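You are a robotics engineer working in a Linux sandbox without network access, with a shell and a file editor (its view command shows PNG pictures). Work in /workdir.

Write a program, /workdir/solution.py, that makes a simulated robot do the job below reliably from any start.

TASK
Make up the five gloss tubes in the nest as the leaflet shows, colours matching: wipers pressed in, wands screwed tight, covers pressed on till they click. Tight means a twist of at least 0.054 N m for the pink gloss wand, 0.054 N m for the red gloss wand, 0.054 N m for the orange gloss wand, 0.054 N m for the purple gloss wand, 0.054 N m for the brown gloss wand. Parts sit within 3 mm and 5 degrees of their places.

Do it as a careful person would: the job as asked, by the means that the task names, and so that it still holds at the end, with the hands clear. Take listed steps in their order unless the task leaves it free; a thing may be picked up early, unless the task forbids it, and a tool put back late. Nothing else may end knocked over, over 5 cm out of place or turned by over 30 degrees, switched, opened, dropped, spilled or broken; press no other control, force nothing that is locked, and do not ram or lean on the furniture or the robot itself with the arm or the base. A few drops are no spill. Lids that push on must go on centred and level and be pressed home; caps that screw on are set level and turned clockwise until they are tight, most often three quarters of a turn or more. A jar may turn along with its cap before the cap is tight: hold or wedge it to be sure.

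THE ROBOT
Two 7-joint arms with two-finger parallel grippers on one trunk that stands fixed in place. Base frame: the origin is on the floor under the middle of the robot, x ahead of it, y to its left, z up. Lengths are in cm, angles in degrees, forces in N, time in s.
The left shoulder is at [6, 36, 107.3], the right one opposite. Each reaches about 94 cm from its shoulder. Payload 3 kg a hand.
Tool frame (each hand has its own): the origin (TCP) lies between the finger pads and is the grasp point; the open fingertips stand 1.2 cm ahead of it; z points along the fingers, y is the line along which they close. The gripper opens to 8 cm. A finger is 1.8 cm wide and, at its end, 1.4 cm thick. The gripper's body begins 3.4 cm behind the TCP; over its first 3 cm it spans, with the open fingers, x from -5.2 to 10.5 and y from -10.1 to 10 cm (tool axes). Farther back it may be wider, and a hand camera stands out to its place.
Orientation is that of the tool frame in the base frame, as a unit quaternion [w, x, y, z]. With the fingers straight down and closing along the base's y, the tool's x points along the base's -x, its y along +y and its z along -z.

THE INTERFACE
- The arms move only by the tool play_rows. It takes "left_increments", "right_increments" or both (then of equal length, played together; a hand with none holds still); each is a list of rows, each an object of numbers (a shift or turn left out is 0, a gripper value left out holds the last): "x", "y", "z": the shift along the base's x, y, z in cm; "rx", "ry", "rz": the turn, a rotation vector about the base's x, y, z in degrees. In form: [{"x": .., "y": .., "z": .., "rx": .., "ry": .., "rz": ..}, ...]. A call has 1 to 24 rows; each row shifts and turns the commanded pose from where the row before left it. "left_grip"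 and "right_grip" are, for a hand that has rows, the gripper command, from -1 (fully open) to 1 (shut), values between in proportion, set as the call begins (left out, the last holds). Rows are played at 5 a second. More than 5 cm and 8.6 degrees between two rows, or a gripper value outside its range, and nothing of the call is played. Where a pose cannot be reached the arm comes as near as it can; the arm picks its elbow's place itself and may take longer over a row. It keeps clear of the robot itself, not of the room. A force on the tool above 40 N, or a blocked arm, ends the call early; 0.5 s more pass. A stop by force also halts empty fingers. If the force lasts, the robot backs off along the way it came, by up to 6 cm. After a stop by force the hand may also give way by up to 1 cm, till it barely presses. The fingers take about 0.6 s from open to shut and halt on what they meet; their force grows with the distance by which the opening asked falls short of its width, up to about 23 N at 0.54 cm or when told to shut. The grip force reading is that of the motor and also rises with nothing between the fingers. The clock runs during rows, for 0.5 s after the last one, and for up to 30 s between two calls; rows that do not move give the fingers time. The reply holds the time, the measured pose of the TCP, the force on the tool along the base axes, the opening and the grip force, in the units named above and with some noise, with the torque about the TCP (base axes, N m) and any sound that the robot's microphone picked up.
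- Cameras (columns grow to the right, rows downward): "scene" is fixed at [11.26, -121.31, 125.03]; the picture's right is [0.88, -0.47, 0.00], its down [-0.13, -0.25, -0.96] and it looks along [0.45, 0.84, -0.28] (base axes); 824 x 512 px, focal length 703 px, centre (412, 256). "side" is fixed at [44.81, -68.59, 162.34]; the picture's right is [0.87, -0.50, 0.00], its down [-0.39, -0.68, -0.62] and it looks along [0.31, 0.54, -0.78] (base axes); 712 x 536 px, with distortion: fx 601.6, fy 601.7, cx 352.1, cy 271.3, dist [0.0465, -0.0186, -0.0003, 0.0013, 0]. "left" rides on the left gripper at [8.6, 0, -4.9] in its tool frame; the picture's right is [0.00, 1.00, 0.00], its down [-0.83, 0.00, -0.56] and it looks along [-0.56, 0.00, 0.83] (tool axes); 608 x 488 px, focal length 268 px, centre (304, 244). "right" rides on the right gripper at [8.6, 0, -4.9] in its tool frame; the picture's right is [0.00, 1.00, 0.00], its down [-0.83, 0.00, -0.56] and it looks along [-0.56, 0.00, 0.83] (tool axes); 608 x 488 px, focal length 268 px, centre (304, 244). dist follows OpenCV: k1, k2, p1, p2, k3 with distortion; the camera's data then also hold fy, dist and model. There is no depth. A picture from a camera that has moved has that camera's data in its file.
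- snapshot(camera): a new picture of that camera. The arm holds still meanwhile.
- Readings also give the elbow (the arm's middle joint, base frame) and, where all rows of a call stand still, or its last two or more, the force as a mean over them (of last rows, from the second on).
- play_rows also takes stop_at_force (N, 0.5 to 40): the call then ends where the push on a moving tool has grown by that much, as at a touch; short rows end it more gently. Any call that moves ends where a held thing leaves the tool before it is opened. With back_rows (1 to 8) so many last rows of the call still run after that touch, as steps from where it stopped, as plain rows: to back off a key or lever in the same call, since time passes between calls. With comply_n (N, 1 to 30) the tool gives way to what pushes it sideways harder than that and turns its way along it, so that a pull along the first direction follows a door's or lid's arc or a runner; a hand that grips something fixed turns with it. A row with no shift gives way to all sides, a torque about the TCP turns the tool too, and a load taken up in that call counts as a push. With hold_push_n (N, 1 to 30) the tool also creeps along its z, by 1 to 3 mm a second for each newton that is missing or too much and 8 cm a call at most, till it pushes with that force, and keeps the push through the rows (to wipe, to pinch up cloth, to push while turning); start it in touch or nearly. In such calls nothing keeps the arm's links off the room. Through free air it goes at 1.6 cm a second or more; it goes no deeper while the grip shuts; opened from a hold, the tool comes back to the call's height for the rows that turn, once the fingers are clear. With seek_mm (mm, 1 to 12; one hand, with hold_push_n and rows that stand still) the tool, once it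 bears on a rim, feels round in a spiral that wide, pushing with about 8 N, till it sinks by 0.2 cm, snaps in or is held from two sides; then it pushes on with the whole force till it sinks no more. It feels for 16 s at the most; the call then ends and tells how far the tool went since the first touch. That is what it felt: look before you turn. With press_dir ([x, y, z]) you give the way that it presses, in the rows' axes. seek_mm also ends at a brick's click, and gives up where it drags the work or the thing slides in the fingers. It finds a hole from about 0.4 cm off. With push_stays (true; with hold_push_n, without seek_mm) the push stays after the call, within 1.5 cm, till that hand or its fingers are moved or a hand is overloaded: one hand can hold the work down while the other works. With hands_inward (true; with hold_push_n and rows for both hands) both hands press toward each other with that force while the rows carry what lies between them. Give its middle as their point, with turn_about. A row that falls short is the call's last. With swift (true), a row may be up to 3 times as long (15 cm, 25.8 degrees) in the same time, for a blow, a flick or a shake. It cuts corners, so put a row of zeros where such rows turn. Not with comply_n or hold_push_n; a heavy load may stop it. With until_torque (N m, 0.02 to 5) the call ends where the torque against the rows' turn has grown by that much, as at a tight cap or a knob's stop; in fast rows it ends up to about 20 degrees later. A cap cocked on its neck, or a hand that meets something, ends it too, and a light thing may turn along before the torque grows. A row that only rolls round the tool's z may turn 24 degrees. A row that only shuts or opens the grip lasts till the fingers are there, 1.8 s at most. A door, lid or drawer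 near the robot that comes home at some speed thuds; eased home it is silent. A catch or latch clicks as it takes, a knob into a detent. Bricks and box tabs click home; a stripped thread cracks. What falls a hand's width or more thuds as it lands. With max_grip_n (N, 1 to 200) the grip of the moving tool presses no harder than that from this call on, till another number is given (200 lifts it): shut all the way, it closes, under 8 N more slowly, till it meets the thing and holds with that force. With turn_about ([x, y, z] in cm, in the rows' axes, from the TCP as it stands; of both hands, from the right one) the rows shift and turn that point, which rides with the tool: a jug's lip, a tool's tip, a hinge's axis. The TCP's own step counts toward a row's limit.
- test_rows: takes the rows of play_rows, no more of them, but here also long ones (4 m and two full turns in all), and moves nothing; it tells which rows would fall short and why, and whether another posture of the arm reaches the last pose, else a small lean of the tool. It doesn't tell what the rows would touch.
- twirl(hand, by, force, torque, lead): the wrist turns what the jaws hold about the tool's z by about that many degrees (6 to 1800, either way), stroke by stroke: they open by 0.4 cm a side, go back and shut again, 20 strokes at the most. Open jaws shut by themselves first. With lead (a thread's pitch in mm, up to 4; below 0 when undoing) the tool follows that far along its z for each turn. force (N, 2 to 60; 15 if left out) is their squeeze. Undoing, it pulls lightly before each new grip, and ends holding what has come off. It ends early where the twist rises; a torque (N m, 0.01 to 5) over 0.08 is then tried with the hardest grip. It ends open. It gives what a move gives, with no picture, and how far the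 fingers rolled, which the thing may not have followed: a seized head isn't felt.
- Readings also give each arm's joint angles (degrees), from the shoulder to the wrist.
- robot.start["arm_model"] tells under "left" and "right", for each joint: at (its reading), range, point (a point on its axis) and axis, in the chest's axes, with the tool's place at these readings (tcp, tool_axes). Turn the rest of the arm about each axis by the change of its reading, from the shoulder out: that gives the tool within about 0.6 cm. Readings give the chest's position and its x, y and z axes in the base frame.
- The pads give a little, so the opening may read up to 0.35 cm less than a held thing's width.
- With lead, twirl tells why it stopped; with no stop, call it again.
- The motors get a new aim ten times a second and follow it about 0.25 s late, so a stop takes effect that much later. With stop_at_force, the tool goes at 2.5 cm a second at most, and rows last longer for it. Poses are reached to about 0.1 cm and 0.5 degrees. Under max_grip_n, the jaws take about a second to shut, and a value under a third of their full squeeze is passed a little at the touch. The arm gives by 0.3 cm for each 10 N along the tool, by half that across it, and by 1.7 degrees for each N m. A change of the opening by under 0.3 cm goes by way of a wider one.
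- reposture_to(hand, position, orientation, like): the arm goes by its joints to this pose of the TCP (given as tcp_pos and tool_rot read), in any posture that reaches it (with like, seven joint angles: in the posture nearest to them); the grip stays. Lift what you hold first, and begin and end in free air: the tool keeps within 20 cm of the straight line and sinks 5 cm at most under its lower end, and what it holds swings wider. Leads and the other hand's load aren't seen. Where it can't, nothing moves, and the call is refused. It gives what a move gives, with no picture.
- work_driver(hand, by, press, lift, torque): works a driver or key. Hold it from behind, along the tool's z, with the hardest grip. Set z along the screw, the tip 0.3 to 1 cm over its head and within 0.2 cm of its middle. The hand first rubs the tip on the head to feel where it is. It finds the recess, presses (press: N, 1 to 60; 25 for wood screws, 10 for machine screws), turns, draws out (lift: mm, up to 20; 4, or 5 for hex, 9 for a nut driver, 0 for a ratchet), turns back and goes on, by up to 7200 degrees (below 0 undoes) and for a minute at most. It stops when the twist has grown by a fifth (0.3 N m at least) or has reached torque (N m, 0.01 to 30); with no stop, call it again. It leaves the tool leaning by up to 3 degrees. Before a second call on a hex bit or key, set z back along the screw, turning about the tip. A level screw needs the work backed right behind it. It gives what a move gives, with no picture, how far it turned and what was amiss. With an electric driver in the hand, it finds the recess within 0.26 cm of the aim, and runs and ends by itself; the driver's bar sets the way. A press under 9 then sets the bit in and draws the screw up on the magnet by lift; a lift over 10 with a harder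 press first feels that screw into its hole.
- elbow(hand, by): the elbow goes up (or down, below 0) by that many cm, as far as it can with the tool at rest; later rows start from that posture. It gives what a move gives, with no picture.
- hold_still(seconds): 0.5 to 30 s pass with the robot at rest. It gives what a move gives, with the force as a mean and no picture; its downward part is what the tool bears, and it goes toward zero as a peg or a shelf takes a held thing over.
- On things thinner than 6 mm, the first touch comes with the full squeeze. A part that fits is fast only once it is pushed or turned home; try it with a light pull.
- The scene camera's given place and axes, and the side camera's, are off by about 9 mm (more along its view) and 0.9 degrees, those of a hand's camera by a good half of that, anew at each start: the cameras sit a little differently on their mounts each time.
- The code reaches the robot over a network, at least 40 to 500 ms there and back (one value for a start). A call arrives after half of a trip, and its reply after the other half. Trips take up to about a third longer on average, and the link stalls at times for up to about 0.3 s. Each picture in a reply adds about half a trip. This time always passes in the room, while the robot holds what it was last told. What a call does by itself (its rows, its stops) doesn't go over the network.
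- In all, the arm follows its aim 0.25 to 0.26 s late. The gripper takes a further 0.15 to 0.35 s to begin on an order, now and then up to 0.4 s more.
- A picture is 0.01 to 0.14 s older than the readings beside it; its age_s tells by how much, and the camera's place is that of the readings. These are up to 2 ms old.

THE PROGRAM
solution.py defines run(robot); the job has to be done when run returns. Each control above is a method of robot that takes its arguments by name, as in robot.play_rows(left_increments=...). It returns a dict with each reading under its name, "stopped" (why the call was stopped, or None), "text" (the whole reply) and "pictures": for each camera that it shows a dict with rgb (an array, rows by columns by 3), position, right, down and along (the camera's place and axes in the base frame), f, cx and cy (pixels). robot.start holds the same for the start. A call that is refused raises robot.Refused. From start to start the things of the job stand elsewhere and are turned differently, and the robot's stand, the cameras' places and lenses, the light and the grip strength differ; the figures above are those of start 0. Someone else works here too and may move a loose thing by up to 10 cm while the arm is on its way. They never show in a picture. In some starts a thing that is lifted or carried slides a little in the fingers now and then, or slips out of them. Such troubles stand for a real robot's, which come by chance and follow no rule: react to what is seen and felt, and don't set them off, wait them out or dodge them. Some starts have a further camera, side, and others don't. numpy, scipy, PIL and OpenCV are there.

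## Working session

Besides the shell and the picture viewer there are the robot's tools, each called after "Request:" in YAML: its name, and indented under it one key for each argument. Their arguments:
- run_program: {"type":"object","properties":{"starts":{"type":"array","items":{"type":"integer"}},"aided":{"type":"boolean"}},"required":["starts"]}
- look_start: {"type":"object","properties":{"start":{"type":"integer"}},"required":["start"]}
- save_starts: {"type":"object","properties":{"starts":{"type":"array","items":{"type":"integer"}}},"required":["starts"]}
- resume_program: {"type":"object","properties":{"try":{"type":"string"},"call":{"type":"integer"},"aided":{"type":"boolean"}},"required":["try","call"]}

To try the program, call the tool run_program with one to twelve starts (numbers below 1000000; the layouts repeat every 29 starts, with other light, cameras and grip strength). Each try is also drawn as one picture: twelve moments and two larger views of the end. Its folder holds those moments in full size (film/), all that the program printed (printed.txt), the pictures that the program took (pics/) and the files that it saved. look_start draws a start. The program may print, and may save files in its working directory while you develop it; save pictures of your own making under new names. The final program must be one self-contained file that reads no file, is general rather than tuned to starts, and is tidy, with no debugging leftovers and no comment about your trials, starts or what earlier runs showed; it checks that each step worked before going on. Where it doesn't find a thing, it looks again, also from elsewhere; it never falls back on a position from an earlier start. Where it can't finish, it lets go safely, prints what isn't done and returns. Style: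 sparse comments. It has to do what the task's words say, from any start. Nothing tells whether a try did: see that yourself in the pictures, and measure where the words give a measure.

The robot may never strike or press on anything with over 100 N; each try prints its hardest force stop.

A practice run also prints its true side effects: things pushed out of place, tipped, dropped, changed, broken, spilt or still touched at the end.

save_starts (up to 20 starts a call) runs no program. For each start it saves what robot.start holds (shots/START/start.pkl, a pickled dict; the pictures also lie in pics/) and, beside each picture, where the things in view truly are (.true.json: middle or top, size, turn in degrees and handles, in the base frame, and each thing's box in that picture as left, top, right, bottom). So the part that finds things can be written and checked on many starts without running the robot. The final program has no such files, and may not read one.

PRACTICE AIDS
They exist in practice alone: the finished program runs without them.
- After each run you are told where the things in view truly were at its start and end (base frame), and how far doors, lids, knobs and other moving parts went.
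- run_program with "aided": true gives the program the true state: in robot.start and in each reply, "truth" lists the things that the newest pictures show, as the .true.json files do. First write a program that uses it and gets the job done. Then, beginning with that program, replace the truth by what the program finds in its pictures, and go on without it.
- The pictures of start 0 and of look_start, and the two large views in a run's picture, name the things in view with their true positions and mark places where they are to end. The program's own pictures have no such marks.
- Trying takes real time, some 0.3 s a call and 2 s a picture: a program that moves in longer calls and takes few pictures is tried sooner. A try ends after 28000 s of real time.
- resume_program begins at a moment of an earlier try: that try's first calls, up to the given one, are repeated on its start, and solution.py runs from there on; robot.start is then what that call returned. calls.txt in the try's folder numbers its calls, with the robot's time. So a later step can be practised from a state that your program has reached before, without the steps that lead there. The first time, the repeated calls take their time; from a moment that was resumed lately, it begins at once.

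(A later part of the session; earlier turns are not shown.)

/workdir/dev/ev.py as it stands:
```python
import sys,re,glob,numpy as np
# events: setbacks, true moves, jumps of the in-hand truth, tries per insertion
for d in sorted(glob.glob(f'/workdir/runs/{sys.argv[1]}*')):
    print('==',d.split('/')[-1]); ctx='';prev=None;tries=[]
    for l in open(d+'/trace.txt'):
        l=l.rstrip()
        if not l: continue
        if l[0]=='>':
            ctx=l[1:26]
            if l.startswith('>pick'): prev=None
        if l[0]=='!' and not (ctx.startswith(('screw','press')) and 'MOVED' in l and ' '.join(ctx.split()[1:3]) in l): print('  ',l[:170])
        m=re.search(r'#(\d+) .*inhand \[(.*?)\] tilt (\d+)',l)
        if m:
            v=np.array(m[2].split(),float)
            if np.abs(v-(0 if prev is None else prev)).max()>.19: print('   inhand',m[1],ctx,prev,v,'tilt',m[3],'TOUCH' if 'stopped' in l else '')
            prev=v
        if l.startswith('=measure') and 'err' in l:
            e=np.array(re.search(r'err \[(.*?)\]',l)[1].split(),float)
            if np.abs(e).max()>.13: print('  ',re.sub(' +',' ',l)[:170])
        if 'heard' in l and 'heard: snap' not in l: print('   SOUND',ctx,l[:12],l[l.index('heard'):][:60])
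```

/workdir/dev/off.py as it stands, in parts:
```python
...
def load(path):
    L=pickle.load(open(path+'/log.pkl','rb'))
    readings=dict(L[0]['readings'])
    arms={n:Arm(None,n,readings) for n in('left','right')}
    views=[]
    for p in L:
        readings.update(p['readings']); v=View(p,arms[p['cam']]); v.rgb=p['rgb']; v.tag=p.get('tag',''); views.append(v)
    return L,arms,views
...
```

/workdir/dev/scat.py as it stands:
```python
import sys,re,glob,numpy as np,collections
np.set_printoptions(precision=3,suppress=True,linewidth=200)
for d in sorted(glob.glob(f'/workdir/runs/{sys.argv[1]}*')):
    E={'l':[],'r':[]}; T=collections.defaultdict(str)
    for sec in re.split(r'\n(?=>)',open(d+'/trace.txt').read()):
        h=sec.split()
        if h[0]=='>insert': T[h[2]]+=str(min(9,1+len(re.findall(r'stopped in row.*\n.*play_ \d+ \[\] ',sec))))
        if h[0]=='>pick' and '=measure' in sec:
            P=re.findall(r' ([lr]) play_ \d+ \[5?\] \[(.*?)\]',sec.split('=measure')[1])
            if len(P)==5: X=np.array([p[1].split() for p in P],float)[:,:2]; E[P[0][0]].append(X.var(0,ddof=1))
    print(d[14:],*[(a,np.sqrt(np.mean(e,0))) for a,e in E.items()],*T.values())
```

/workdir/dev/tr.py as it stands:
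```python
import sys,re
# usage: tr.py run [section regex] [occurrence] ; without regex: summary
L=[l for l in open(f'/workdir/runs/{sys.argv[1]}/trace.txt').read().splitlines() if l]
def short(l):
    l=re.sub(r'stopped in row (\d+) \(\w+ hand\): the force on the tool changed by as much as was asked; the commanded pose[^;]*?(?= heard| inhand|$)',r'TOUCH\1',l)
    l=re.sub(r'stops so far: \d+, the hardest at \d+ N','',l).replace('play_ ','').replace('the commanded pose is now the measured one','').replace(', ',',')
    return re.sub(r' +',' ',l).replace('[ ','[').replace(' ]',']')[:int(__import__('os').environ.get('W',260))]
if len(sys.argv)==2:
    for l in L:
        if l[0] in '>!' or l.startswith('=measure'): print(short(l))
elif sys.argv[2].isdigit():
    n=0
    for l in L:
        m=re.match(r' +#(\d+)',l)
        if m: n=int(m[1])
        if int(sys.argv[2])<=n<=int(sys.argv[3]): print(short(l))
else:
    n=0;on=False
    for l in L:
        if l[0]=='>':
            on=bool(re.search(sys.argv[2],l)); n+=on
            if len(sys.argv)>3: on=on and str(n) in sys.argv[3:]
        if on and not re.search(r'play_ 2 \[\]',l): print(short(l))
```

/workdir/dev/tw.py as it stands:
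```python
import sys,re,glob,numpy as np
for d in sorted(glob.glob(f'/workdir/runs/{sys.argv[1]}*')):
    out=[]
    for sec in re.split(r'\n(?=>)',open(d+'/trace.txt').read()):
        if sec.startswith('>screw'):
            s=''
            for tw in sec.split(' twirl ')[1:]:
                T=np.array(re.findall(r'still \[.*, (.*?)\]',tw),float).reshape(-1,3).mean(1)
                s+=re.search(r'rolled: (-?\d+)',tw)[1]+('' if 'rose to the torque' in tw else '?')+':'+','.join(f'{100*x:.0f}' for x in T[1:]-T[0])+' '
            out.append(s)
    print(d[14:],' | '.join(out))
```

```bash
cd /workdir && cat src/*.py dev/tail.py > solution.py && rm -rf runs/00[3-9]_* runs/01[0345]_*/pics runs/01[789]_*/pics; (nohup sh -c 'for i in $(seq 400); do free -m | awk "/Mem/{print \$3}"; sleep 3; done' > /tmp/mem.log 2>&1 &)
```

```text
(no output)
```

Request:
run_program:
  starts: [41,48,84,66,87,88,60,61,62,65,68,64]
  aided: true

```text
start 41: the program ran to its end; ended at 2238 s after 1066 calls; force stops 0; side effects: none; picture: runs/030_start41/film.png
truly, at the start (base frame, cm): pink gloss tube middle [47.6, -9.5, 79.6], turned 164.0 degrees; red gloss tube middle [43.6, 37.7, 78.7], turned -133.0 degrees; orange gloss tube middle [65.6, 7.7, 79.6], turned -169.0 degrees; purple gloss tube middle [64.9, 13.6, 79.6], turned 164.0 degrees; brown gloss tube middle [48.6, 13.2, 79.6], turned -42.0 degrees; wiper middle [45.5, 28.5, 77.7], turned 90.0 degrees; pink gloss wand middle [60.5, -22.5, 80.2], turned 90.0 degrees; pink cover middle [49.5, -4.9, 77.6], turned -82.0 degrees; wiper middle [50.5, 28.5, 77.7], turned 90.0 degrees; red gloss wand middle [45.5, -22.5, 80.2], turned 90.0 degrees; red cover middle [43.3, -39.7, 76.7], turned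 -155.0 degrees; wiper middle [55.5, 28.5, 77.7], turned 90.0 degrees; orange gloss wand middle [65.5, -22.5, 80.2], turned 90.0 degrees; orange cover middle [44.0, -14.9, 77.6], turned 71.0 degrees; wiper middle [60.5, 28.5, 77.7], turned 90.0 degrees; purple gloss wand middle [50.5, -22.5, 80.2], turned 90.0 degrees
truly, at the end (base frame, cm): pink gloss tube middle [57.5, 9.0, 80.4], turned 179.0 degrees; red gloss tube middle [57.5, 4.0, 80.4], turned 179.0 degrees; orange gloss tube middle [57.5, -1.0, 80.4], turned 178.0 degrees; purple gloss tube middle [57.5, -6.0, 80.4], turned 178.0 degrees; brown gloss tube middle [57.5, -11.0, 80.4], turned -180.0 degrees; wiper middle [57.5, 9.0, 83.7], turned 89.0 degrees; pink gloss wand middle [57.5, 9.0, 81.2], turned 119.0 degrees; pink cover middle [57.5, 9.0, 84.6], turned 10.0 degrees; wiper middle [57.5, -11.0, 83.7], turned 91.0 degrees; red gloss wand middle [57.5, 4.0, 81.2], turned -166.0 degrees; red cover middle [57.5, 4.0, 84.6], turned -125.0 degrees; wiper middle [57.5, -6.0, 83.7], turned 88.0 degrees; orange gloss wand middle [57.5, -1.0, 81.2], turned 163.0 degrees; orange cover middle [57.5, -1.0, 84.6], turned 41.0 degrees; wiper middle [57.5, -1.0, 83.7], turned 89.0 degrees; purple gloss wand middle [57.5, -6.0, 81.2], turned 118.0 degrees
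brown tube: it slipped out of the fingers
All five tubes are made up.
fast 44444 cpu 107

start 48: the program ran to its end; ended at 1725 s after 900 calls; force stops 0; side effects: none; picture: runs/030_start48/film.png
truly, at the start (base frame, cm): pink gloss tube middle [50.7, 9.0, 79.6], turned 94.0 degrees; red gloss tube middle [50.3, -10.4, 79.6], turned -6.0 degrees; orange gloss tube middle [44.8, 5.0, 79.6], turned 53.0 degrees; purple gloss tube middle [40.3, -4.2, 79.6], turned 52.0 degrees; brown gloss tube middle [43.9, 0.4, 79.6], turned 110.0 degrees; wiper middle [45.5, 28.5, 77.7], turned 90.0 degrees; pink gloss wand middle [60.5, -22.5, 80.2], turned 90.0 degrees; pink cover middle [40.6, -9.8, 77.6], turned 137.0 degrees; wiper middle [50.5, 28.5, 77.7], turned 90.0 degrees; red gloss wand middle [45.5, -22.5, 80.2], turned 90.0 degrees; red cover middle [64.9, -2.7, 77.6], turned 83.0 degrees; wiper middle [55.5, 28.5, 77.7], turned 90.0 degrees; orange gloss wand middle [65.5, -22.5, 80.2], turned 90.0 degrees; orange cover middle [57.0, -17.5, 77.6], turned 60.0 degrees; wiper middle [60.5, 28.5, 77.7], turned 90.0 degrees; purple gloss wand middle [50.5, -22.5, 80.2], turned 90.0 degrees
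truly, at the end (base frame, cm): pink gloss tube middle [57.5, 9.0, 80.4], turned -180.0 degrees; red gloss tube middle [57.5, 4.0, 80.4], turned 89.0 degrees; orange gloss tube middle [57.5, -1.0, 80.4], turned 90.0 degrees; purple gloss tube middle [57.5, -6.0, 80.4], turned 89.0 degrees; brown gloss tube middle [57.5, -11.0, 80.4], turned 89.0 degrees; wiper middle [57.5, 9.0, 83.7], turned 90.0 degrees; pink gloss wand middle [57.5, 9.0, 81.2], turned 126.0 degrees; pink cover middle [57.5, 9.0, 84.6], turned 168.0 degrees; wiper middle [57.5, -11.0, 83.7], turned 91.0 degrees; red gloss wand middle [57.5, 4.0, 81.2], turned -165.0 degrees; red cover middle [57.5, 4.0, 84.6], turned 9.0 degrees; wiper middle [57.5, -6.0, 83.7], turned 87.0 degrees; orange gloss wand middle [57.5, -1.0, 81.2], turned 165.0 degrees; orange cover middle [57.5, -1.0, 84.6], turned 45.0 degrees; wiper middle [57.5, -1.0, 83.7], turned 88.0 degrees; purple gloss wand middle [57.5, -6.0, 81.2], turned 119.0 degrees
All five tubes are made up.
fast 44444 cpu 92

start 84: the program ran to its end; ended at 1693 s after 897 calls; force stops 0; side effects: none; picture: runs/030_start84/film.png
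truly, at the start (base frame, cm): pink gloss tube middle [52.5, 18.3, 79.6], turned 135.0 degrees; red gloss tube middle [40.8, -4.0, 79.6], turned 107.0 degrees; orange gloss tube middle [45.2, -23.6, 79.6], turned -154.0 degrees; purple gloss tube middle [36.8, -9.7, 78.7], turned -52.0 degrees; brown gloss tube middle [47.9, -16.5, 79.6], turned -53.0 degrees; wiper middle [45.5, 13.5, 77.7], turned 90.0 degrees; pink gloss wand middle [60.5, -37.5, 80.2], turned 90.0 degrees; pink cover middle [64.0, -56.9, 76.7], turned -10.0 degrees; wiper middle [50.5, 13.5, 77.7], turned 90.0 degrees; red gloss wand middle [45.5, -37.5, 80.2], turned 90.0 degrees; red cover middle [36.4, -37.8, 76.7], turned -21.0 degrees; wiper middle [55.5, 13.5, 77.7], turned 90.0 degrees; orange gloss wand middle [65.5, -37.5, 80.2], turned 90.0 degrees; orange cover middle [45.2, -54.5, 76.7], turned -51.0 degrees; wiper middle [60.5, 13.5, 77.7], turned 90.0 degrees; purple gloss wand middle [50.5, -37.5, 80.2], turned 90.0 degrees
truly, at the end (base frame, cm): pink gloss tube middle [57.5, -6.0, 80.4], turned 89.0 degrees; red gloss tube middle [57.5, -11.0, 80.4], turned 90.0 degrees; orange gloss tube middle [57.5, -16.0, 80.4], turned -90.0 degrees; purple gloss tube middle [57.5, -21.0, 80.4], turned 0.0 degrees; brown gloss tube middle [57.5, -26.0, 80.4], turned 0.0 degrees; wiper middle [57.5, -16.0, 83.7], turned 94.0 degrees; pink gloss wand middle [57.5, -6.0, 81.2], turned 120.0 degrees; pink cover middle [57.5, -6.0, 84.6], turned 35.0 degrees; wiper middle [57.5, -21.0, 83.7], turned 45.0 degrees; red gloss wand middle [57.5, -11.0, 81.2], turned 168.0 degrees; red cover middle [57.5, -11.0, 84.6], turned -80.0 degrees; wiper middle [57.5, -26.0, 83.7], turned 45.0 degrees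; orange gloss wand middle [57.5, -16.0, 81.2], turned 155.0 degrees; orange cover middle [57.5, -16.0, 84.6], turned -49.0 degrees; wiper middle [57.5, -11.0, 83.7], turned 92.0 degrees; purple gloss wand middle [57.5, -21.0, 81.2], turned 105.0 degrees
All five tubes are made up.
fast 44444 cpu 88

start 66: the program ran to its end; ended at 2017 s after 911 calls; force stops 0; side effects: none; picture: runs/030_start66/film.png
truly, at the start (base frame, cm): pink gloss tube middle [54.5, -1.3, 79.6], turned -60.0 degrees; red gloss tube middle [72.6, -23.5, 79.6], turned 96.0 degrees; orange gloss tube middle [53.0, 17.4, 79.6], turned 168.0 degrees; purple gloss tube middle [50.0, -8.3, 79.6], turned -95.0 degrees; brown gloss tube middle [64.0, 23.1, 78.7], turned -176.0 degrees; wiper middle [50.5, 13.5, 77.7], turned 90.0 degrees; pink gloss wand middle [65.5, -37.5, 80.2], turned 90.0 degrees; pink cover middle [46.9, -26.7, 77.6], turned -45.0 degrees; wiper middle [55.5, 13.5, 77.7], turned 90.0 degrees; red gloss wand middle [50.5, -37.5, 80.2], turned 90.0 degrees; red cover middle [55.1, -55.4, 76.7], turned 1.0 degrees; wiper middle [60.5, 13.5, 77.7], turned 90.0 degrees; orange gloss wand middle [70.5, -37.5, 80.2], turned 90.0 degrees; orange cover middle [41.6, -32.7, 76.7], turned -148.0 degrees; wiper middle [65.5, 13.5, 77.7], turned 90.0 degrees; purple gloss wand middle [55.5, -37.5, 80.2], turned 90.0 degrees
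truly, at the end (base frame, cm): pink gloss tube middle [62.5, -6.0, 80.4], turned -90.0 degrees; red gloss tube middle [62.5, -11.0, 80.4], turned 180.0 degrees; orange gloss tube middle [62.5, -16.0, 80.4], turned 180.0 degrees; purple gloss tube middle [62.5, -21.0, 80.4], turned -91.0 degrees; brown gloss tube middle [62.5, -26.0, 80.4], turned 89.0 degrees; wiper middle [62.5, -21.0, 83.7], turned 43.0 degrees; pink gloss wand middle [62.5, -6.0, 81.2], turned 120.0 degrees; pink cover middle [62.5, -6.0, 84.6], turned -30.0 degrees; wiper middle [62.5, -26.0, 83.7], turned 42.0 degrees; red gloss wand middle [62.5, -11.0, 81.2], turned 165.0 degrees; red cover middle [62.5, -11.0, 84.6], turned 47.0 degrees; wiper middle [62.5, -16.0, 83.7], turned 45.0 degrees; orange gloss wand middle [62.5, -16.0, 81.2], turned 150.0 degrees; orange cover middle [62.5, -16.0, 84.6], turned -104.0 degrees; wiper middle [62.5, -11.0, 83.7], turned 90.0 degrees; purple gloss wand middle [62.5, -21.0, 81.2], turned 103.0 degrees
All five tubes are made up.
fast 44444 cpu 82

start 87: the program ran to its end; ended at 1976 s after 1040 calls; force stops 0; side effects: none; picture: runs/030_start87/film.png
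truly, at the start (base frame, cm): pink gloss tube middle [64.0, 2.5, 79.6], turned 45.0 degrees; red gloss tube middle [58.9, 27.1, 78.7], turned 9.0 degrees; orange gloss tube middle [52.2, -19.1, 78.7], turned -18.0 degrees; purple gloss tube middle [55.9, -3.7, 79.6], turned -119.0 degrees; brown gloss tube middle [58.2, -12.0, 79.6], turned 124.0 degrees; wiper middle [60.5, 18.5, 77.7], turned 90.0 degrees; pink gloss wand middle [75.5, -32.5, 80.2], turned 90.0 degrees; pink cover middle [90.2, -42.2, 76.1], turned -86.0 degrees; wiper middle [65.5, 18.5, 77.7], turned 90.0 degrees; red gloss wand middle [60.5, -32.5, 80.2], turned 90.0 degrees; red cover middle [83.2, -10.9, 77.6], turned -103.0 degrees; wiper middle [70.5, 18.5, 77.7], turned 90.0 degrees; orange gloss wand middle [80.5, -32.5, 80.2], turned 90.0 degrees; orange cover middle [65.4, -36.3, 77.6], turned -59.0 degrees; wiper middle [75.5, 18.5, 77.7], turned 90.0 degrees; purple gloss wand middle [65.5, -32.5, 80.2], turned 90.0 degrees
truly, at the end (base frame, cm): pink gloss tube middle [72.4, -0.9, 80.4], turned 0.0 degrees; red gloss tube middle [72.4, -5.9, 80.4], turned 0.0 degrees; orange gloss tube middle [72.5, -11.0, 80.4], turned -1.0 degrees; purple gloss tube middle [72.5, -15.9, 80.4], turned -90.0 degrees; brown gloss tube middle [72.5, -21.0, 80.4], turned 89.0 degrees; pink gloss wand middle [72.4, -0.9, 81.2], turned 120.0 degrees; pink cover middle [72.4, -0.9, 84.6], turned -104.0 degrees; wiper middle [72.5, -15.9, 83.7], turned 90.0 degrees; red gloss wand middle [72.4, -5.9, 81.2], turned 165.0 degrees; red cover middle [72.4, -5.9, 84.6], turned -179.0 degrees; wiper middle [72.5, -11.0, 83.7], turned 133.0 degrees; orange gloss wand middle [72.5, -11.0, 81.2], turned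 149.0 degrees; orange cover middle [72.5, -11.0, 84.6], turned -88.0 degrees; wiper middle [72.4, -5.9, 83.7], turned 88.0 degrees; purple gloss wand middle [72.5, -15.9, 81.2], turned 105.0 degrees; purple cover middle [72.5, -15.9, 84.6], turned 122.0 degrees
pink cover: no hand can get at it
All five tubes are made up.
fast 44444 cpu 150

start 88: the program ran to its end; ended at 2055 s after 986 calls; force stops 0; side effects: none; picture: runs/030_start88/film.png
truly, at the start (base frame, cm): pink gloss tube middle [74.3, -10.6, 79.6], turned -67.0 degrees; red gloss tube middle [74.9, 15.3, 79.6], turned 99.0 degrees; orange gloss tube middle [46.8, 2.2, 79.6], turned -141.0 degrees; purple gloss tube middle [56.4, 19.6, 79.6], turned -74.0 degrees; brown gloss tube middle [50.4, 10.4, 79.6], turned 18.0 degrees; wiper middle [50.5, 23.5, 77.7], turned 90.0 degrees; pink gloss wand middle [65.5, -27.5, 80.2], turned 90.0 degrees; pink cover middle [52.3, -36.9, 77.6], turned -38.0 degrees; wiper middle [55.5, 23.5, 77.7], turned 90.0 degrees; red gloss wand middle [50.5, -27.5, 80.2], turned 90.0 degrees; red cover middle [55.0, -44.0, 76.7], turned 53.0 degrees; wiper middle [60.5, 23.5, 77.7], turned 90.0 degrees; orange gloss wand middle [70.5, -27.5, 80.2], turned 90.0 degrees; orange cover middle [63.1, -46.7, 76.7], turned 19.0 degrees; wiper middle [65.5, 23.5, 77.7], turned 90.0 degrees; purple gloss wand middle [55.5, -27.5, 80.2], turned 90.0 degrees
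truly, at the end (base frame, cm): pink gloss tube middle [62.5, 4.0, 80.4], turned 0.0 degrees; red gloss tube middle [62.5, -0.9, 80.4], turned 0.0 degrees; orange gloss tube middle [62.5, -6.0, 80.4], turned 179.0 degrees; purple gloss tube middle [62.5, -11.0, 80.4], turned -91.0 degrees; brown gloss tube middle [62.5, -16.0, 80.4], turned 0.0 degrees; wiper middle [62.5, -16.0, 83.7], turned 47.0 degrees; pink gloss wand middle [62.5, 4.0, 81.2], turned 105.0 degrees; pink cover middle [62.5, 4.0, 84.6], turned -15.0 degrees; red gloss wand middle [62.5, -0.9, 81.2], turned 165.0 degrees; red cover middle [62.5, -0.9, 84.6], turned 53.0 degrees; wiper middle [62.5, -6.0, 83.7], turned 88.0 degrees; orange gloss wand middle [62.5, -6.0, 81.2], turned 164.0 degrees; orange cover middle [62.5, -6.0, 84.6], turned 63.0 degrees; wiper middle [62.5, -0.9, 83.7], turned 89.0 degrees; purple gloss wand middle [62.5, -11.0, 81.2], turned 119.0 degrees; purple cover middle [62.5, -11.0, 84.6], turned -27.0 degrees
pink cover: it slipped out of the fingers
All five tubes are made up.
fast 44444 cpu 80

start 60: the program ran to its end; ended at 1671 s after 885 calls; force stops 0; side effects: none; picture: runs/030_start60/film.png
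truly, at the start (base frame, cm): pink gloss tube middle [61.2, 4.0, 79.6], turned -120.0 degrees; red gloss tube middle [81.3, 15.5, 79.6], turned 165.0 degrees; orange gloss tube middle [61.7, 35.6, 78.7], turned 30.0 degrees; purple gloss tube middle [84.2, 0.6, 79.6], turned 125.0 degrees; brown gloss tube middle [60.8, 12.3, 79.6], turned -116.0 degrees; wiper middle [60.5, 28.5, 77.7], turned 90.0 degrees; pink gloss wand middle [75.5, -22.5, 80.2], turned 90.0 degrees; pink cover middle [57.9, -16.1, 77.6], turned 59.0 degrees; wiper middle [65.5, 28.5, 77.7], turned 90.0 degrees; red gloss wand middle [60.5, -22.5, 80.2], turned 90.0 degrees; red cover middle [61.7, -10.2, 77.6], turned 124.0 degrees; wiper middle [70.5, 28.5, 77.7], turned 90.0 degrees; orange gloss wand middle [80.5, -22.5, 80.2], turned 90.0 degrees; orange cover middle [80.7, -9.1, 77.6], turned 145.0 degrees; wiper middle [75.5, 28.5, 77.7], turned 90.0 degrees; purple gloss wand middle [65.5, -22.5, 80.2], turned 90.0 degrees
truly, at the end (base frame, cm): pink gloss tube middle [72.5, 9.0, 80.4], turned 179.0 degrees; red gloss tube middle [72.5, 4.0, 80.4], turned 179.0 degrees; orange gloss tube middle [72.5, -1.0, 80.4], turned -1.0 degrees; purple gloss tube middle [72.5, -6.0, 80.4], turned 180.0 degrees; brown gloss tube middle [72.5, -10.9, 80.4], turned -90.0 degrees; wiper middle [72.5, -6.0, 83.7], turned 90.0 degrees; pink gloss wand middle [72.5, 9.0, 81.2], turned 105.0 degrees; pink cover middle [72.5, 9.0, 84.6], turned 45.0 degrees; wiper middle [72.5, -1.0, 83.7], turned 93.0 degrees; red gloss wand middle [72.5, 4.0, 81.2], turned 165.0 degrees; red cover middle [72.5, 4.0, 84.6], turned -178.0 degrees; wiper middle [72.5, 4.0, 83.7], turned 89.0 degrees; orange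 gloss wand middle [72.5, -1.0, 81.2], turned 149.0 degrees; orange cover middle [72.5, -1.0, 84.6], turned 118.0 degrees; wiper middle [72.5, 9.0, 83.7], turned 134.0 degrees; purple gloss wand middle [72.5, -6.0, 81.2], turned 120.0 degrees
All five tubes are made up.
fast 44444 cpu 85

start 61: the program ran to its end; ended at 1770 s after 925 calls; force stops 0; side effects: none; picture: runs/030_start61/film.png
truly, at the start (base frame, cm): pink gloss tube middle [74.3, 13.9, 79.6], turned -85.0 degrees; red gloss tube middle [54.8, 33.2, 78.7], turned 48.0 degrees; orange gloss tube middle [53.2, -14.0, 79.6], turned 69.0 degrees; purple gloss tube middle [46.1, 5.9, 79.6], turned 31.0 degrees; brown gloss tube middle [67.5, 31.4, 78.7], turned 68.0 degrees; wiper middle [50.5, 23.5, 77.7], turned 90.0 degrees; pink gloss wand middle [65.5, -27.5, 80.2], turned 90.0 degrees; pink cover middle [42.3, -21.5, 76.7], turned 32.0 degrees; wiper middle [55.5, 23.5, 77.7], turned 90.0 degrees; red gloss wand middle [50.5, -27.5, 80.2], turned 90.0 degrees; red cover middle [66.2, -31.9, 77.6], turned -80.0 degrees; wiper middle [60.5, 23.5, 77.7], turned 90.0 degrees; orange gloss wand middle [70.5, -27.5, 80.2], turned 90.0 degrees; orange cover middle [55.7, -40.4, 77.6], turned 94.0 degrees; wiper middle [65.5, 23.5, 77.7], turned 90.0 degrees; purple gloss wand middle [55.5, -27.5, 80.2], turned 90.0 degrees
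truly, at the end (base frame, cm): pink gloss tube middle [62.5, 4.1, 80.4], turned 180.0 degrees; red gloss tube middle [62.5, -1.0, 80.4], turned 0.0 degrees; orange gloss tube middle [62.5, -5.9, 80.4], turned 0.0 degrees; purple gloss tube middle [62.5, -11.0, 80.4], turned 0.0 degrees; brown gloss tube middle [62.5, -16.0, 80.4], turned 0.0 degrees; wiper middle [62.5, -16.0, 83.7], turned 45.0 degrees; pink gloss wand middle [62.5, 4.1, 81.2], turned 105.0 degrees; pink cover middle [62.5, 4.1, 84.6], turned 138.0 degrees; wiper middle [62.5, -11.0, 83.7], turned 88.0 degrees; red gloss wand middle [62.5, -1.0, 81.2], turned 165.0 degrees; red cover middle [62.5, -1.0, 84.6], turned -92.0 degrees; wiper middle [62.5, -5.9, 83.7], turned 79.0 degrees; orange gloss wand middle [62.5, -5.9, 81.2], turned 165.0 degrees; orange cover middle [62.5, -5.9, 84.6], turned 122.0 degrees; wiper middle [62.5, -1.0, 83.7], turned 92.0 degrees; purple gloss wand middle [62.5, -11.0, 81.2], turned 120.0 degrees
All five tubes are made up.
fast 44444 cpu 82

start 62: the program ran to its end; ended at 1751 s after 889 calls; force stops 0; side effects: none; picture: runs/030_start62/film.png
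truly, at the start (base frame, cm): pink gloss tube middle [51.9, -16.1, 79.6], turned 131.0 degrees; red gloss tube middle [48.9, -6.8, 79.6], turned -88.0 degrees; orange gloss tube middle [45.1, 12.7, 79.6], turned -99.0 degrees; purple gloss tube middle [52.6, 31.9, 78.7], turned -110.0 degrees; brown gloss tube middle [56.5, -11.0, 79.6], turned -167.0 degrees; wiper middle [50.5, 23.5, 77.7], turned 90.0 degrees; pink gloss wand middle [65.5, -27.5, 80.2], turned 90.0 degrees; pink cover middle [69.7, -8.3, 77.6], turned -10.0 degrees; wiper middle [55.5, 23.5, 77.7], turned 90.0 degrees; red gloss wand middle [50.5, -27.5, 80.2], turned 90.0 degrees; red cover middle [61.9, -45.0, 76.7], turned 115.0 degrees; wiper middle [60.5, 23.5, 77.7], turned 90.0 degrees; orange gloss wand middle [70.5, -27.5, 80.2], turned 90.0 degrees; orange cover middle [77.7, -36.2, 76.7], turned 99.0 degrees; wiper middle [65.5, 23.5, 77.7], turned 90.0 degrees; purple gloss wand middle [55.5, -27.5, 80.2], turned 90.0 degrees
truly, at the end (base frame, cm): pink gloss tube middle [62.6, 4.0, 80.4], turned 180.0 degrees; red gloss tube middle [62.5, -1.0, 80.4], turned -90.0 degrees; orange gloss tube middle [62.6, -6.0, 80.4], turned -90.0 degrees; purple gloss tube middle [62.5, -11.0, 80.4], turned 179.0 degrees; brown gloss tube middle [62.5, -16.0, 80.4], turned -92.0 degrees; wiper middle [62.5, -16.0, 83.7], turned 40.0 degrees; pink gloss wand middle [62.6, 4.0, 81.2], turned 107.0 degrees; pink cover middle [62.6, 4.0, 84.6], turned -99.0 degrees; wiper middle [62.5, -11.0, 83.7], turned 48.0 degrees; red gloss wand middle [62.5, -1.0, 81.2], turned 172.0 degrees; red cover middle [62.5, -1.0, 84.6], turned 145.0 degrees; wiper middle [62.6, -6.0, 83.7], turned 82.0 degrees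; orange gloss wand middle [62.6, -6.0, 81.2], turned 165.0 degrees; orange cover middle [62.6, -6.0, 84.6], turned 175.0 degrees; wiper middle [62.5, -1.0, 83.7], turned 91.0 degrees; purple gloss wand middle [62.5, -11.0, 81.2], turned 119.0 degrees
All five tubes are made up.
fast 44444 cpu 85

start 65: the program ran to its end; ended at 1829 s after 941 calls; force stops 0; side effects: none; picture: runs/030_start65/film.png
truly, at the start (base frame, cm): pink gloss tube middle [35.6, -14.1, 79.6], turned 47.0 degrees; red gloss tube middle [48.0, 9.5, 79.6], turned 62.0 degrees; orange gloss tube middle [35.4, 6.9, 79.6], turned -109.0 degrees; purple gloss tube middle [65.8, -14.7, 79.6], turned 54.0 degrees; brown gloss tube middle [42.8, 23.2, 78.7], turned 62.0 degrees; wiper middle [40.5, 13.5, 77.7], turned 90.0 degrees; pink gloss wand middle [55.5, -37.5, 80.2], turned 90.0 degrees; pink cover middle [66.1, -49.9, 77.6], turned -13.0 degrees; wiper middle [45.5, 13.5, 77.7], turned 90.0 degrees; red gloss wand middle [40.5, -37.5, 80.2], turned 90.0 degrees; red cover middle [48.0, -55.0, 76.7], turned 25.0 degrees; wiper middle [50.5, 13.5, 77.7], turned 90.0 degrees; orange gloss wand middle [60.5, -37.5, 80.2], turned 90.0 degrees; orange cover middle [41.0, -31.0, 77.6], turned 43.0 degrees; wiper middle [55.5, 13.5, 77.7], turned 90.0 degrees; purple gloss wand middle [45.5, -37.5, 80.2], turned 90.0 degrees
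truly, at the end (base frame, cm): pink gloss tube middle [52.5, -6.0, 80.4], turned 90.0 degrees; red gloss tube middle [52.5, -11.0, 80.4], turned 90.0 degrees; orange gloss tube middle [52.5, -16.0, 80.4], turned -91.0 degrees; purple gloss tube middle [52.5, -21.0, 80.4], turned -180.0 degrees; brown gloss tube middle [52.5, -26.0, 80.4], turned 90.0 degrees; wiper middle [52.5, -6.0, 83.7], turned 89.0 degrees; pink gloss wand middle [52.5, -6.0, 81.2], turned 120.0 degrees; pink cover middle [52.5, -6.0, 84.6], turned -13.0 degrees; wiper middle [52.5, -16.0, 83.7], turned 89.0 degrees; red gloss wand middle [52.5, -11.0, 81.2], turned 169.0 degrees; red cover middle [52.5, -11.0, 84.6], turned 55.0 degrees; wiper middle [52.5, -21.0, 83.7], turned 45.0 degrees; orange gloss wand middle [52.5, -16.0, 81.2], turned 165.0 degrees; orange cover middle [52.5, -16.0, 84.6], turned 44.0 degrees; wiper middle [52.5, -26.0, 83.7], turned 46.0 degrees; purple gloss wand middle [52.5, -21.0, 81.2], turned 105.0 degrees
All five tubes are made up.
fast 44444 cpu 83

start 68: the program ran to its end; ended at 1922 s after 1033 calls; force stops 0; side effects: none; picture: runs/030_start68/film.png
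truly, at the start (base frame, cm): pink gloss tube middle [60.4, 40.6, 78.7], turned -8.0 degrees; red gloss tube middle [66.7, 44.3, 76.0], turned -89.0 degrees; orange gloss tube middle [43.0, 23.8, 78.7], turned 87.0 degrees; purple gloss tube middle [49.8, 9.9, 79.6], turned -121.0 degrees; brown gloss tube middle [43.4, 7.2, 78.7], turned -177.0 degrees; wiper middle [50.5, 33.5, 77.7], turned 90.0 degrees; pink gloss wand middle [65.5, -17.5, 80.2], turned 90.0 degrees; pink cover middle [71.6, -39.4, 76.7], turned 117.0 degrees; wiper middle [55.5, 33.5, 77.7], turned 90.0 degrees; red gloss wand middle [50.5, -17.5, 80.2], turned 90.0 degrees; red cover middle [75.2, 3.1, 77.6], turned -168.0 degrees; wiper middle [60.5, 33.5, 77.7], turned 90.0 degrees; orange gloss wand middle [70.5, -17.5, 80.2], turned 90.0 degrees; orange cover middle [72.6, -35.1, 76.7], turned -171.0 degrees; wiper middle [65.5, 33.5, 77.7], turned 90.0 degrees; purple gloss wand middle [55.5, -17.5, 80.2], turned 90.0 degrees
truly, at the end (base frame, cm): pink gloss tube middle [62.6, 14.0, 80.4], turned -90.0 degrees; red gloss tube middle [62.5, 9.0, 80.4], turned 0.0 degrees; orange gloss tube middle [62.5, 4.0, 80.4], turned 90.0 degrees; purple gloss tube middle [62.5, -1.0, 80.4], turned -91.0 degrees; brown gloss tube middle [62.5, -6.0, 80.4], turned 90.0 degrees; wiper middle [62.5, -6.0, 83.7], turned 90.0 degrees; pink gloss wand middle [62.6, 14.0, 81.2], turned 123.0 degrees; pink cover middle [62.6, 14.0, 84.6], turned 162.0 degrees; wiper middle [62.5, -1.0, 83.7], turned 89.0 degrees; red gloss wand middle [62.5, 9.0, 81.2], turned -180.0 degrees; red cover middle [62.5, 9.0, 84.6], turned 148.0 degrees; wiper middle [62.5, 4.0, 83.7], turned 89.0 degrees; orange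 gloss wand middle [62.5, 4.0, 81.2], turned 165.0 degrees; orange cover middle [62.5, 4.0, 84.6], turned -156.0 degrees; wiper middle [62.5, 9.0, 83.7], turned 89.0 degrees; purple gloss wand middle [62.5, -1.0, 81.2], turned 119.0 degrees
red tube: no hand can get at it
All five tubes are made up.
fast 44444 cpu 108

start 64: the program ran to its end; ended at 2168 s after 1017 calls; force stops 0; side effects: none; picture: runs/030_start64/film.png
truly, at the start (base frame, cm): pink gloss tube middle [40.9, 34.8, 76.0], turned 90.0 degrees; red gloss tube middle [38.7, 4.7, 79.6], turned -172.0 degrees; orange gloss tube middle [44.9, -2.0, 79.6], turned 88.0 degrees; purple gloss tube middle [36.4, -13.0, 79.6], turned -150.0 degrees; brown gloss tube middle [32.5, 18.8, 78.7], turned 54.0 degrees; wiper middle [40.5, 23.5, 77.7], turned 90.0 degrees; pink gloss wand middle [55.5, -27.5, 80.2], turned 90.0 degrees; pink cover middle [35.8, -6.4, 77.6], turned -163.0 degrees; wiper middle [45.5, 23.5, 77.7], turned 90.0 degrees; red gloss wand middle [40.5, -27.5, 80.2], turned 90.0 degrees; red cover middle [63.1, -11.0, 77.6], turned -124.0 degrees; wiper middle [50.5, 23.5, 77.7], turned 90.0 degrees; orange gloss wand middle [60.5, -27.5, 80.2], turned 90.0 degrees; orange cover middle [55.0, -32.1, 77.6], turned -48.0 degrees; wiper middle [55.5, 23.5, 77.7], turned 90.0 degrees; purple gloss wand middle [45.5, -27.5, 80.2], turned 90.0 degrees
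truly, at the end (base frame, cm): pink gloss tube middle [52.5, 4.0, 80.4], turned 180.0 degrees; red gloss tube middle [52.5, -1.0, 80.4], turned 179.0 degrees; orange gloss tube middle [52.5, -6.0, 80.4], turned 89.0 degrees; purple gloss tube middle [52.5, -11.0, 80.4], turned 178.0 degrees; brown gloss tube middle [52.5, -16.0, 80.4], turned 0.0 degrees; wiper middle [52.5, -6.0, 83.7], turned 89.0 degrees; pink gloss wand middle [52.5, 4.0, 81.2], turned 120.0 degrees; pink cover middle [52.5, 4.0, 84.6], turned -133.0 degrees; wiper middle [52.5, -11.0, 83.7], turned 86.0 degrees; red gloss wand middle [52.5, -1.0, 81.2], turned 178.0 degrees; red cover middle [52.5, -1.0, 84.6], turned -65.0 degrees; wiper middle [52.5, -16.0, 83.7], turned 90.0 degrees; orange gloss wand middle [52.5, -6.0, 81.2], turned 164.0 degrees; orange cover middle [52.5, -6.0, 84.6], turned -61.0 degrees; wiper middle [52.5, -1.0, 83.7], turned 88.0 degrees; purple gloss wand middle [52.5, -11.0, 81.2], turned 133.0 degrees
pink tube: no hand can get at it
All five tubes are made up.
fast 44444 cpu 109
```

```bash
cd /workdir; sort -n /tmp/mem.log | tail -1; python dev/tw.py 030; cat > dev/yaws.py <<'EOF'
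import pickle,sys
for run in sys.argv[1:]:
    L=pickle.load(open(f'/workdir/runs/{run}/log.pkl','rb')); last={}
    print('==',run)
    for p in L:
        for t in p['readings'].get('truth') or []:
            if 'wand' in t['name']:
                v=(t['yaw'],t['centre'][2])
                if t['name'] in last and abs(last[t['name']][0]-v[0])+20*abs(last[t['name']][1]-v[1])>3: print(p['n'],p['tag'],'|',t['name'],last[t['name']],v)
                last[t['name']]=v
EOF
python dev/yaws.py 030_start48 028_start19; grep -E '^>screw' runs/030_start48/trace.txt
```

```text
3182
030_start41 672:1,14  | 672:4,13  | 714:-1,13  | 724:1,13  | 714:2,13 
030_start48 672:1,15  | 672:-0,17  | 722:8,6,8,7,12  | 679:6,9  | 722:8,10 
030_start60 719:7,16  | 704:5,13  | 714:1,17  | 704:-4,13  | 720:7,13 
030_start61 715:1,19  | 672:-0,15  | 725:2,13  | 714:7,14  | 704:-2,10 
030_start62 714:1,18  | 672:-2,17  | 672:1,2,9  | 721:11  | 711:1,7,9 
030_start64 683:2,12  | 715:5,16  | 679:3,8,9  | 715:1,18  | 725:7,13 
030_start65 719:-1,16  | 673:2,18  | 682:1,8,21  | 689:9  | 672:2,7,16 
030_start66 683:0,11  | 673:-1,17  | 715:-1,18  | 725:0,18  | 673:7,15 
030_start68 672:2,16  | 715:0,13  | 714:-0,14  | 679:7,7,17  | 721:7,6,9 
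030_start84 682:3,15  | 672:2,16  | 679:9  | 689:7,12  | 672:1,14 
030_start87 714:1,13  | 714:2,10  | 729:2,12  | 714:12  | 704:4,16 
030_start88 714:-2,13  | 673:3,15  | 725:0,13  | 714:1,17  | 729:-2,13 
== 030_start48
454 insert purple wand 3 | purple gloss wand (90.0, 80.2) (120.0, 91.2)
494 pick orange wand | purple gloss wand (120.0, 91.3) (118.0, 81.2)
507 insert orange wand 2 | orange gloss wand (90.0, 80.2) (165.0, 91.4)
560 pick red wand | orange gloss wand (165.0, 91.3) (163.0, 81.2)
573 insert red wand 1 | red gloss wand (90.0, 80.2) (-165.0, 91.4)
617 pick pink wand | red gloss wand (-165.0, 91.4) (-166.0, 81.2)
630 insert pink wand 0 | pink gloss wand (90.0, 80.2) (120.0, 91.4)
671 pick orange cover | pink gloss wand (120.0, 91.3) (124.0, 81.2)
== 028_start19
629 insert purple wand 3 | purple gloss wand (90.0, 80.2) (120.0, 91.2)
632 insert purple wand 3 | purple gloss wand (120.0, 91.2) (120.0, 91.4)
670 pick orange wand | purple gloss wand (120.0, 91.4) (118.0, 81.2)
683 insert orange wand 2 | orange gloss wand (90.0, 80.2) (120.0, 91.5)
726 pick red wand | orange gloss wand (120.0, 91.5) (118.0, 81.2)
739 insert red wand 1 | red gloss wand (90.0, 80.2) (119.0, 91.3)
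742 insert red wand 1 | red gloss wand (119.0, 91.3) (119.0, 91.5)
780 pick pink wand | red gloss wand (119.0, 91.5) (118.0, 81.2)
793 insert pink wand 0 | pink gloss wand (90.0, 80.2) (120.0, 91.4)
834 pick brown cover | pink gloss wand (120.0, 91.4) (118.0, 81.2)
>screw brown wand 
>screw purple wand 
>screw orange wand 
>screw red wand 
>screw pink wand 
```

```bash
cd /workdir && python dev/ev.py 030 | grep -v '^== ' | cut -c1-150; python dev/scat.py 030 | sed 's/(.*)//'; for x in '87 pink.cover' '68 red.tube' '64 pink.tube'; do set -- $x; echo == $1; W=150 python dev/tr.py 030_start$1 | grep -E "$2|choose" | grep -v measure; done; grep -h 'pick pink cover' runs/017_start58/trace.txt; grep -h 'pick pink tube' runs/015_start35/trace.txt;  grep -h 'pick red tube' runs/020_start39/trace.txt
```

```text
   inhand 73 pick brown tube left skew [-0.03 -0.01  0.08] [ -5.2   -0.99 -15.16] tilt 90 TOUCH
   SOUND pick brown tube left skew    #73 t142. heard: thud stopped in row 10 (left hand): the held thing le
   !pick brown tube: it slipped out of the fingers
   !MOVED #298 brown tube [44.2, 15.9, 76.9] 90 -> [44.8, 16.9, 76.9] 90
   inhand 300 pick brown tube right ske None [ 0.65 -0.07 -0.  ] tilt 90 
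   !choose 0: no hand can get at it
   inhand 70 pick brown tube right ske [0.03 0.02 0.09] [ 0.04 -0.01 -1.65] tilt 0 
   !SLID brown tube [ 0.01  0.03 -1.65] 0.0
   inhand 77 insert brown tube 4 right [ 0.04  0.   -1.62] [ 0.   -0.01  0.09] tilt 0 
   inhand 148 pick orange tube right sk [-0.04  0.01  0.08] [-0.07  0.01 -1.87] tilt 1 
   !SLID orange tube [-0.13  0.01 -1.96] 1.4
   inhand 155 insert orange tube 2 righ [-0.04 -0.03 -1.92] [-0.01 -0.    0.06] tilt 0 
   inhand 231 pick pink tube left skew  None [ 0.01 -0.03 -1.13] tilt 0 
   !SLID pink tube [ 0.06 -0.01 -1.19] -0.5
   inhand 239 insert pink tube 0 left s [ 0.03  0.   -1.16] [0.06 0.02 0.04] tilt 0 
   !SLID brown cover [-0.03  0.02 -1.91] 1.4
   !choose 1: no hand can get at it
   !choose 0: no hand can get at it
   !MOVED #868 pink cover [90.2, -42.2, 76.1] 90 -> [89.8, -41.4, 76.1] 91
   inhand 870 pick pink cover right ske None [0.37 0.04 0.47] tilt 91 
   !SLID pink cover [ 0.93 -0.03 -0.08] -20.1
   inhand 879 put_down [0.51 0.04 0.33] [ 0.41  0.03 -0.08] tilt 81 
   !MOVED #882 pink cover [59.3, -19.4, 77.3] 77 -> [59.4, -19.3, 77.0] 90
   inhand 139 pick orange tube left ske None [-0.05  0.01 -1.18] tilt 0 
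   !SLID orange tube [-0.02  0.02 -1.15] 0.1
   inhand 147 insert orange tube 2 left [-0.07  0.01 -1.16] [-0.11  0.02 -0.01] tilt 0 
   inhand 828 pick pink cover right ske [-0.02 -0.02  0.08] [-13.62  -8.48 -14.89] tilt 90 TOUCH
   !pick pink cover: it slipped out of the fingers
   !MOVED #829 pink cover [52.8, -52.9, 76.1] 90 -> [50.8, -55.8, 76.1] 90
030_start41  11111 11111 11111 11111
030_start48  11111 11111 11111 11111
030_start60  11111 11211 11111 11111
030_start61  11111 11111 11111 11121
030_start62  21111 11111 11111 11111
030_start64  11111 12111 11111 11111
030_start65  11131 11111 11111 11111
030_start66  11211 11111 11111 11111
030_start68  11111 21111 11111 11111
030_start84  11111 11111 11111 11111
030_start87  11111 12111 11111 11111
030_start88  11111 11111 11111 11111
== 87
>plan_stopover pink cover 0 0 
!choose 0: no hand can get at it
>plan_stopover pink cover 0 0 
>plan_stopover pink cover 0 20 
>plan_stopover pink cover 0 -20 
>plan_stopover pink cover 0 40 
>plan_stopover pink cover 0 -40 
>pick pink cover right skew -40 cost 12.8 from [90.58 -42.17 76.73] 144 28 to [59.18 -18.66 77.93] 275 28
!MOVED #868 pink cover [90.2,-42.2,76.1] 90 -> [89.8,-41.4,76.1] 91
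!SLID pink cover [0.93 -0.03 -0.08] -20.1
!MOVED #882 pink cover [59.3,-19.4,77.3] 77 -> [59.4,-19.3,77.0] 90
>pick pink cover right skew 0 cost 14.0 from [59.37 -18.96 77.81] 455 28 to [71.79 -0.6 85.03] 330 -61
>insert pink cover 0 right skew 0 cost 14.0 from [59.37 -18.96 77.81] 455 28 to [71.79 -0.6 85.03] 330 -61
>press pink cover 8 
== 68
>plan_stopover red tube 1 0 
!choose 1: no hand can get at it
>plan_stopover red tube 1 0 
>pick red tube left skew 0 cost 3.2 from [66.79 45.2 76.68] 86 0 to [48.17 12.06 77.66] 180 -1
>pick red tube right skew 0 cost 15.5 from [47.71 12.06 77.62] 360 -36 to [61.8 9.04 81.63] 180 54
>insert red tube 1 right skew 0 cost 15.5 from [47.71 12.06 77.62] 360 -36 to [61.8 9.04 81.63] 180 54
>press red tube 8 
== 64
>plan_stopover pink tube 0 0 
!choose 0: no hand can get at it
>plan_stopover pink tube 0 0 
>pick pink tube left skew 0 cost 3.1 from [40.62 35.58 76.63] 290 0 to [40.52 -1.02 77.65] 315 1
>pick pink tube right skew 0 cost 13.9 from [40.1 -0.61 77.6] 495 45 to [51.76 3.99 81.74] 0 -45
>insert pink tube 0 right skew 0 cost 13.9 from [40.1 -0.61 77.6] 495 45 to [51.76 3.99 81.74] 0 -45
>press pink tube 8 
>pick pink cover right cost 15.2 from [ 90.59 -42.12  76.7 ] 184 28 to [ 59.05 -18.96  77.67] 360 29
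>pick pink cover left cost 11.4 from [ 58.91 -18.96  77.65] 540 45 to [72.28 -0.23 85.21] 285 -45
>pick pink tube left cost 3.3 from [40.53 35.65 76.54] 290 0 to [40.91 -1.42 77.48] 315 1
>pick pink tube right cost 13.9 from [40.5  -1.01 77.58] 495 45 to [51.72  4.03 81.71] 0 -45
>pick red tube left skew 0 cost 3.4 from [66.69 45.17 76.56] 86 0 to [48.13 11.98 77.64] 180 -1
>pick red tube right skew 0 cost 15.5 from [47.66 11.98 77.61] 360 -36 to [61.76  8.99 81.61] 180 54
```

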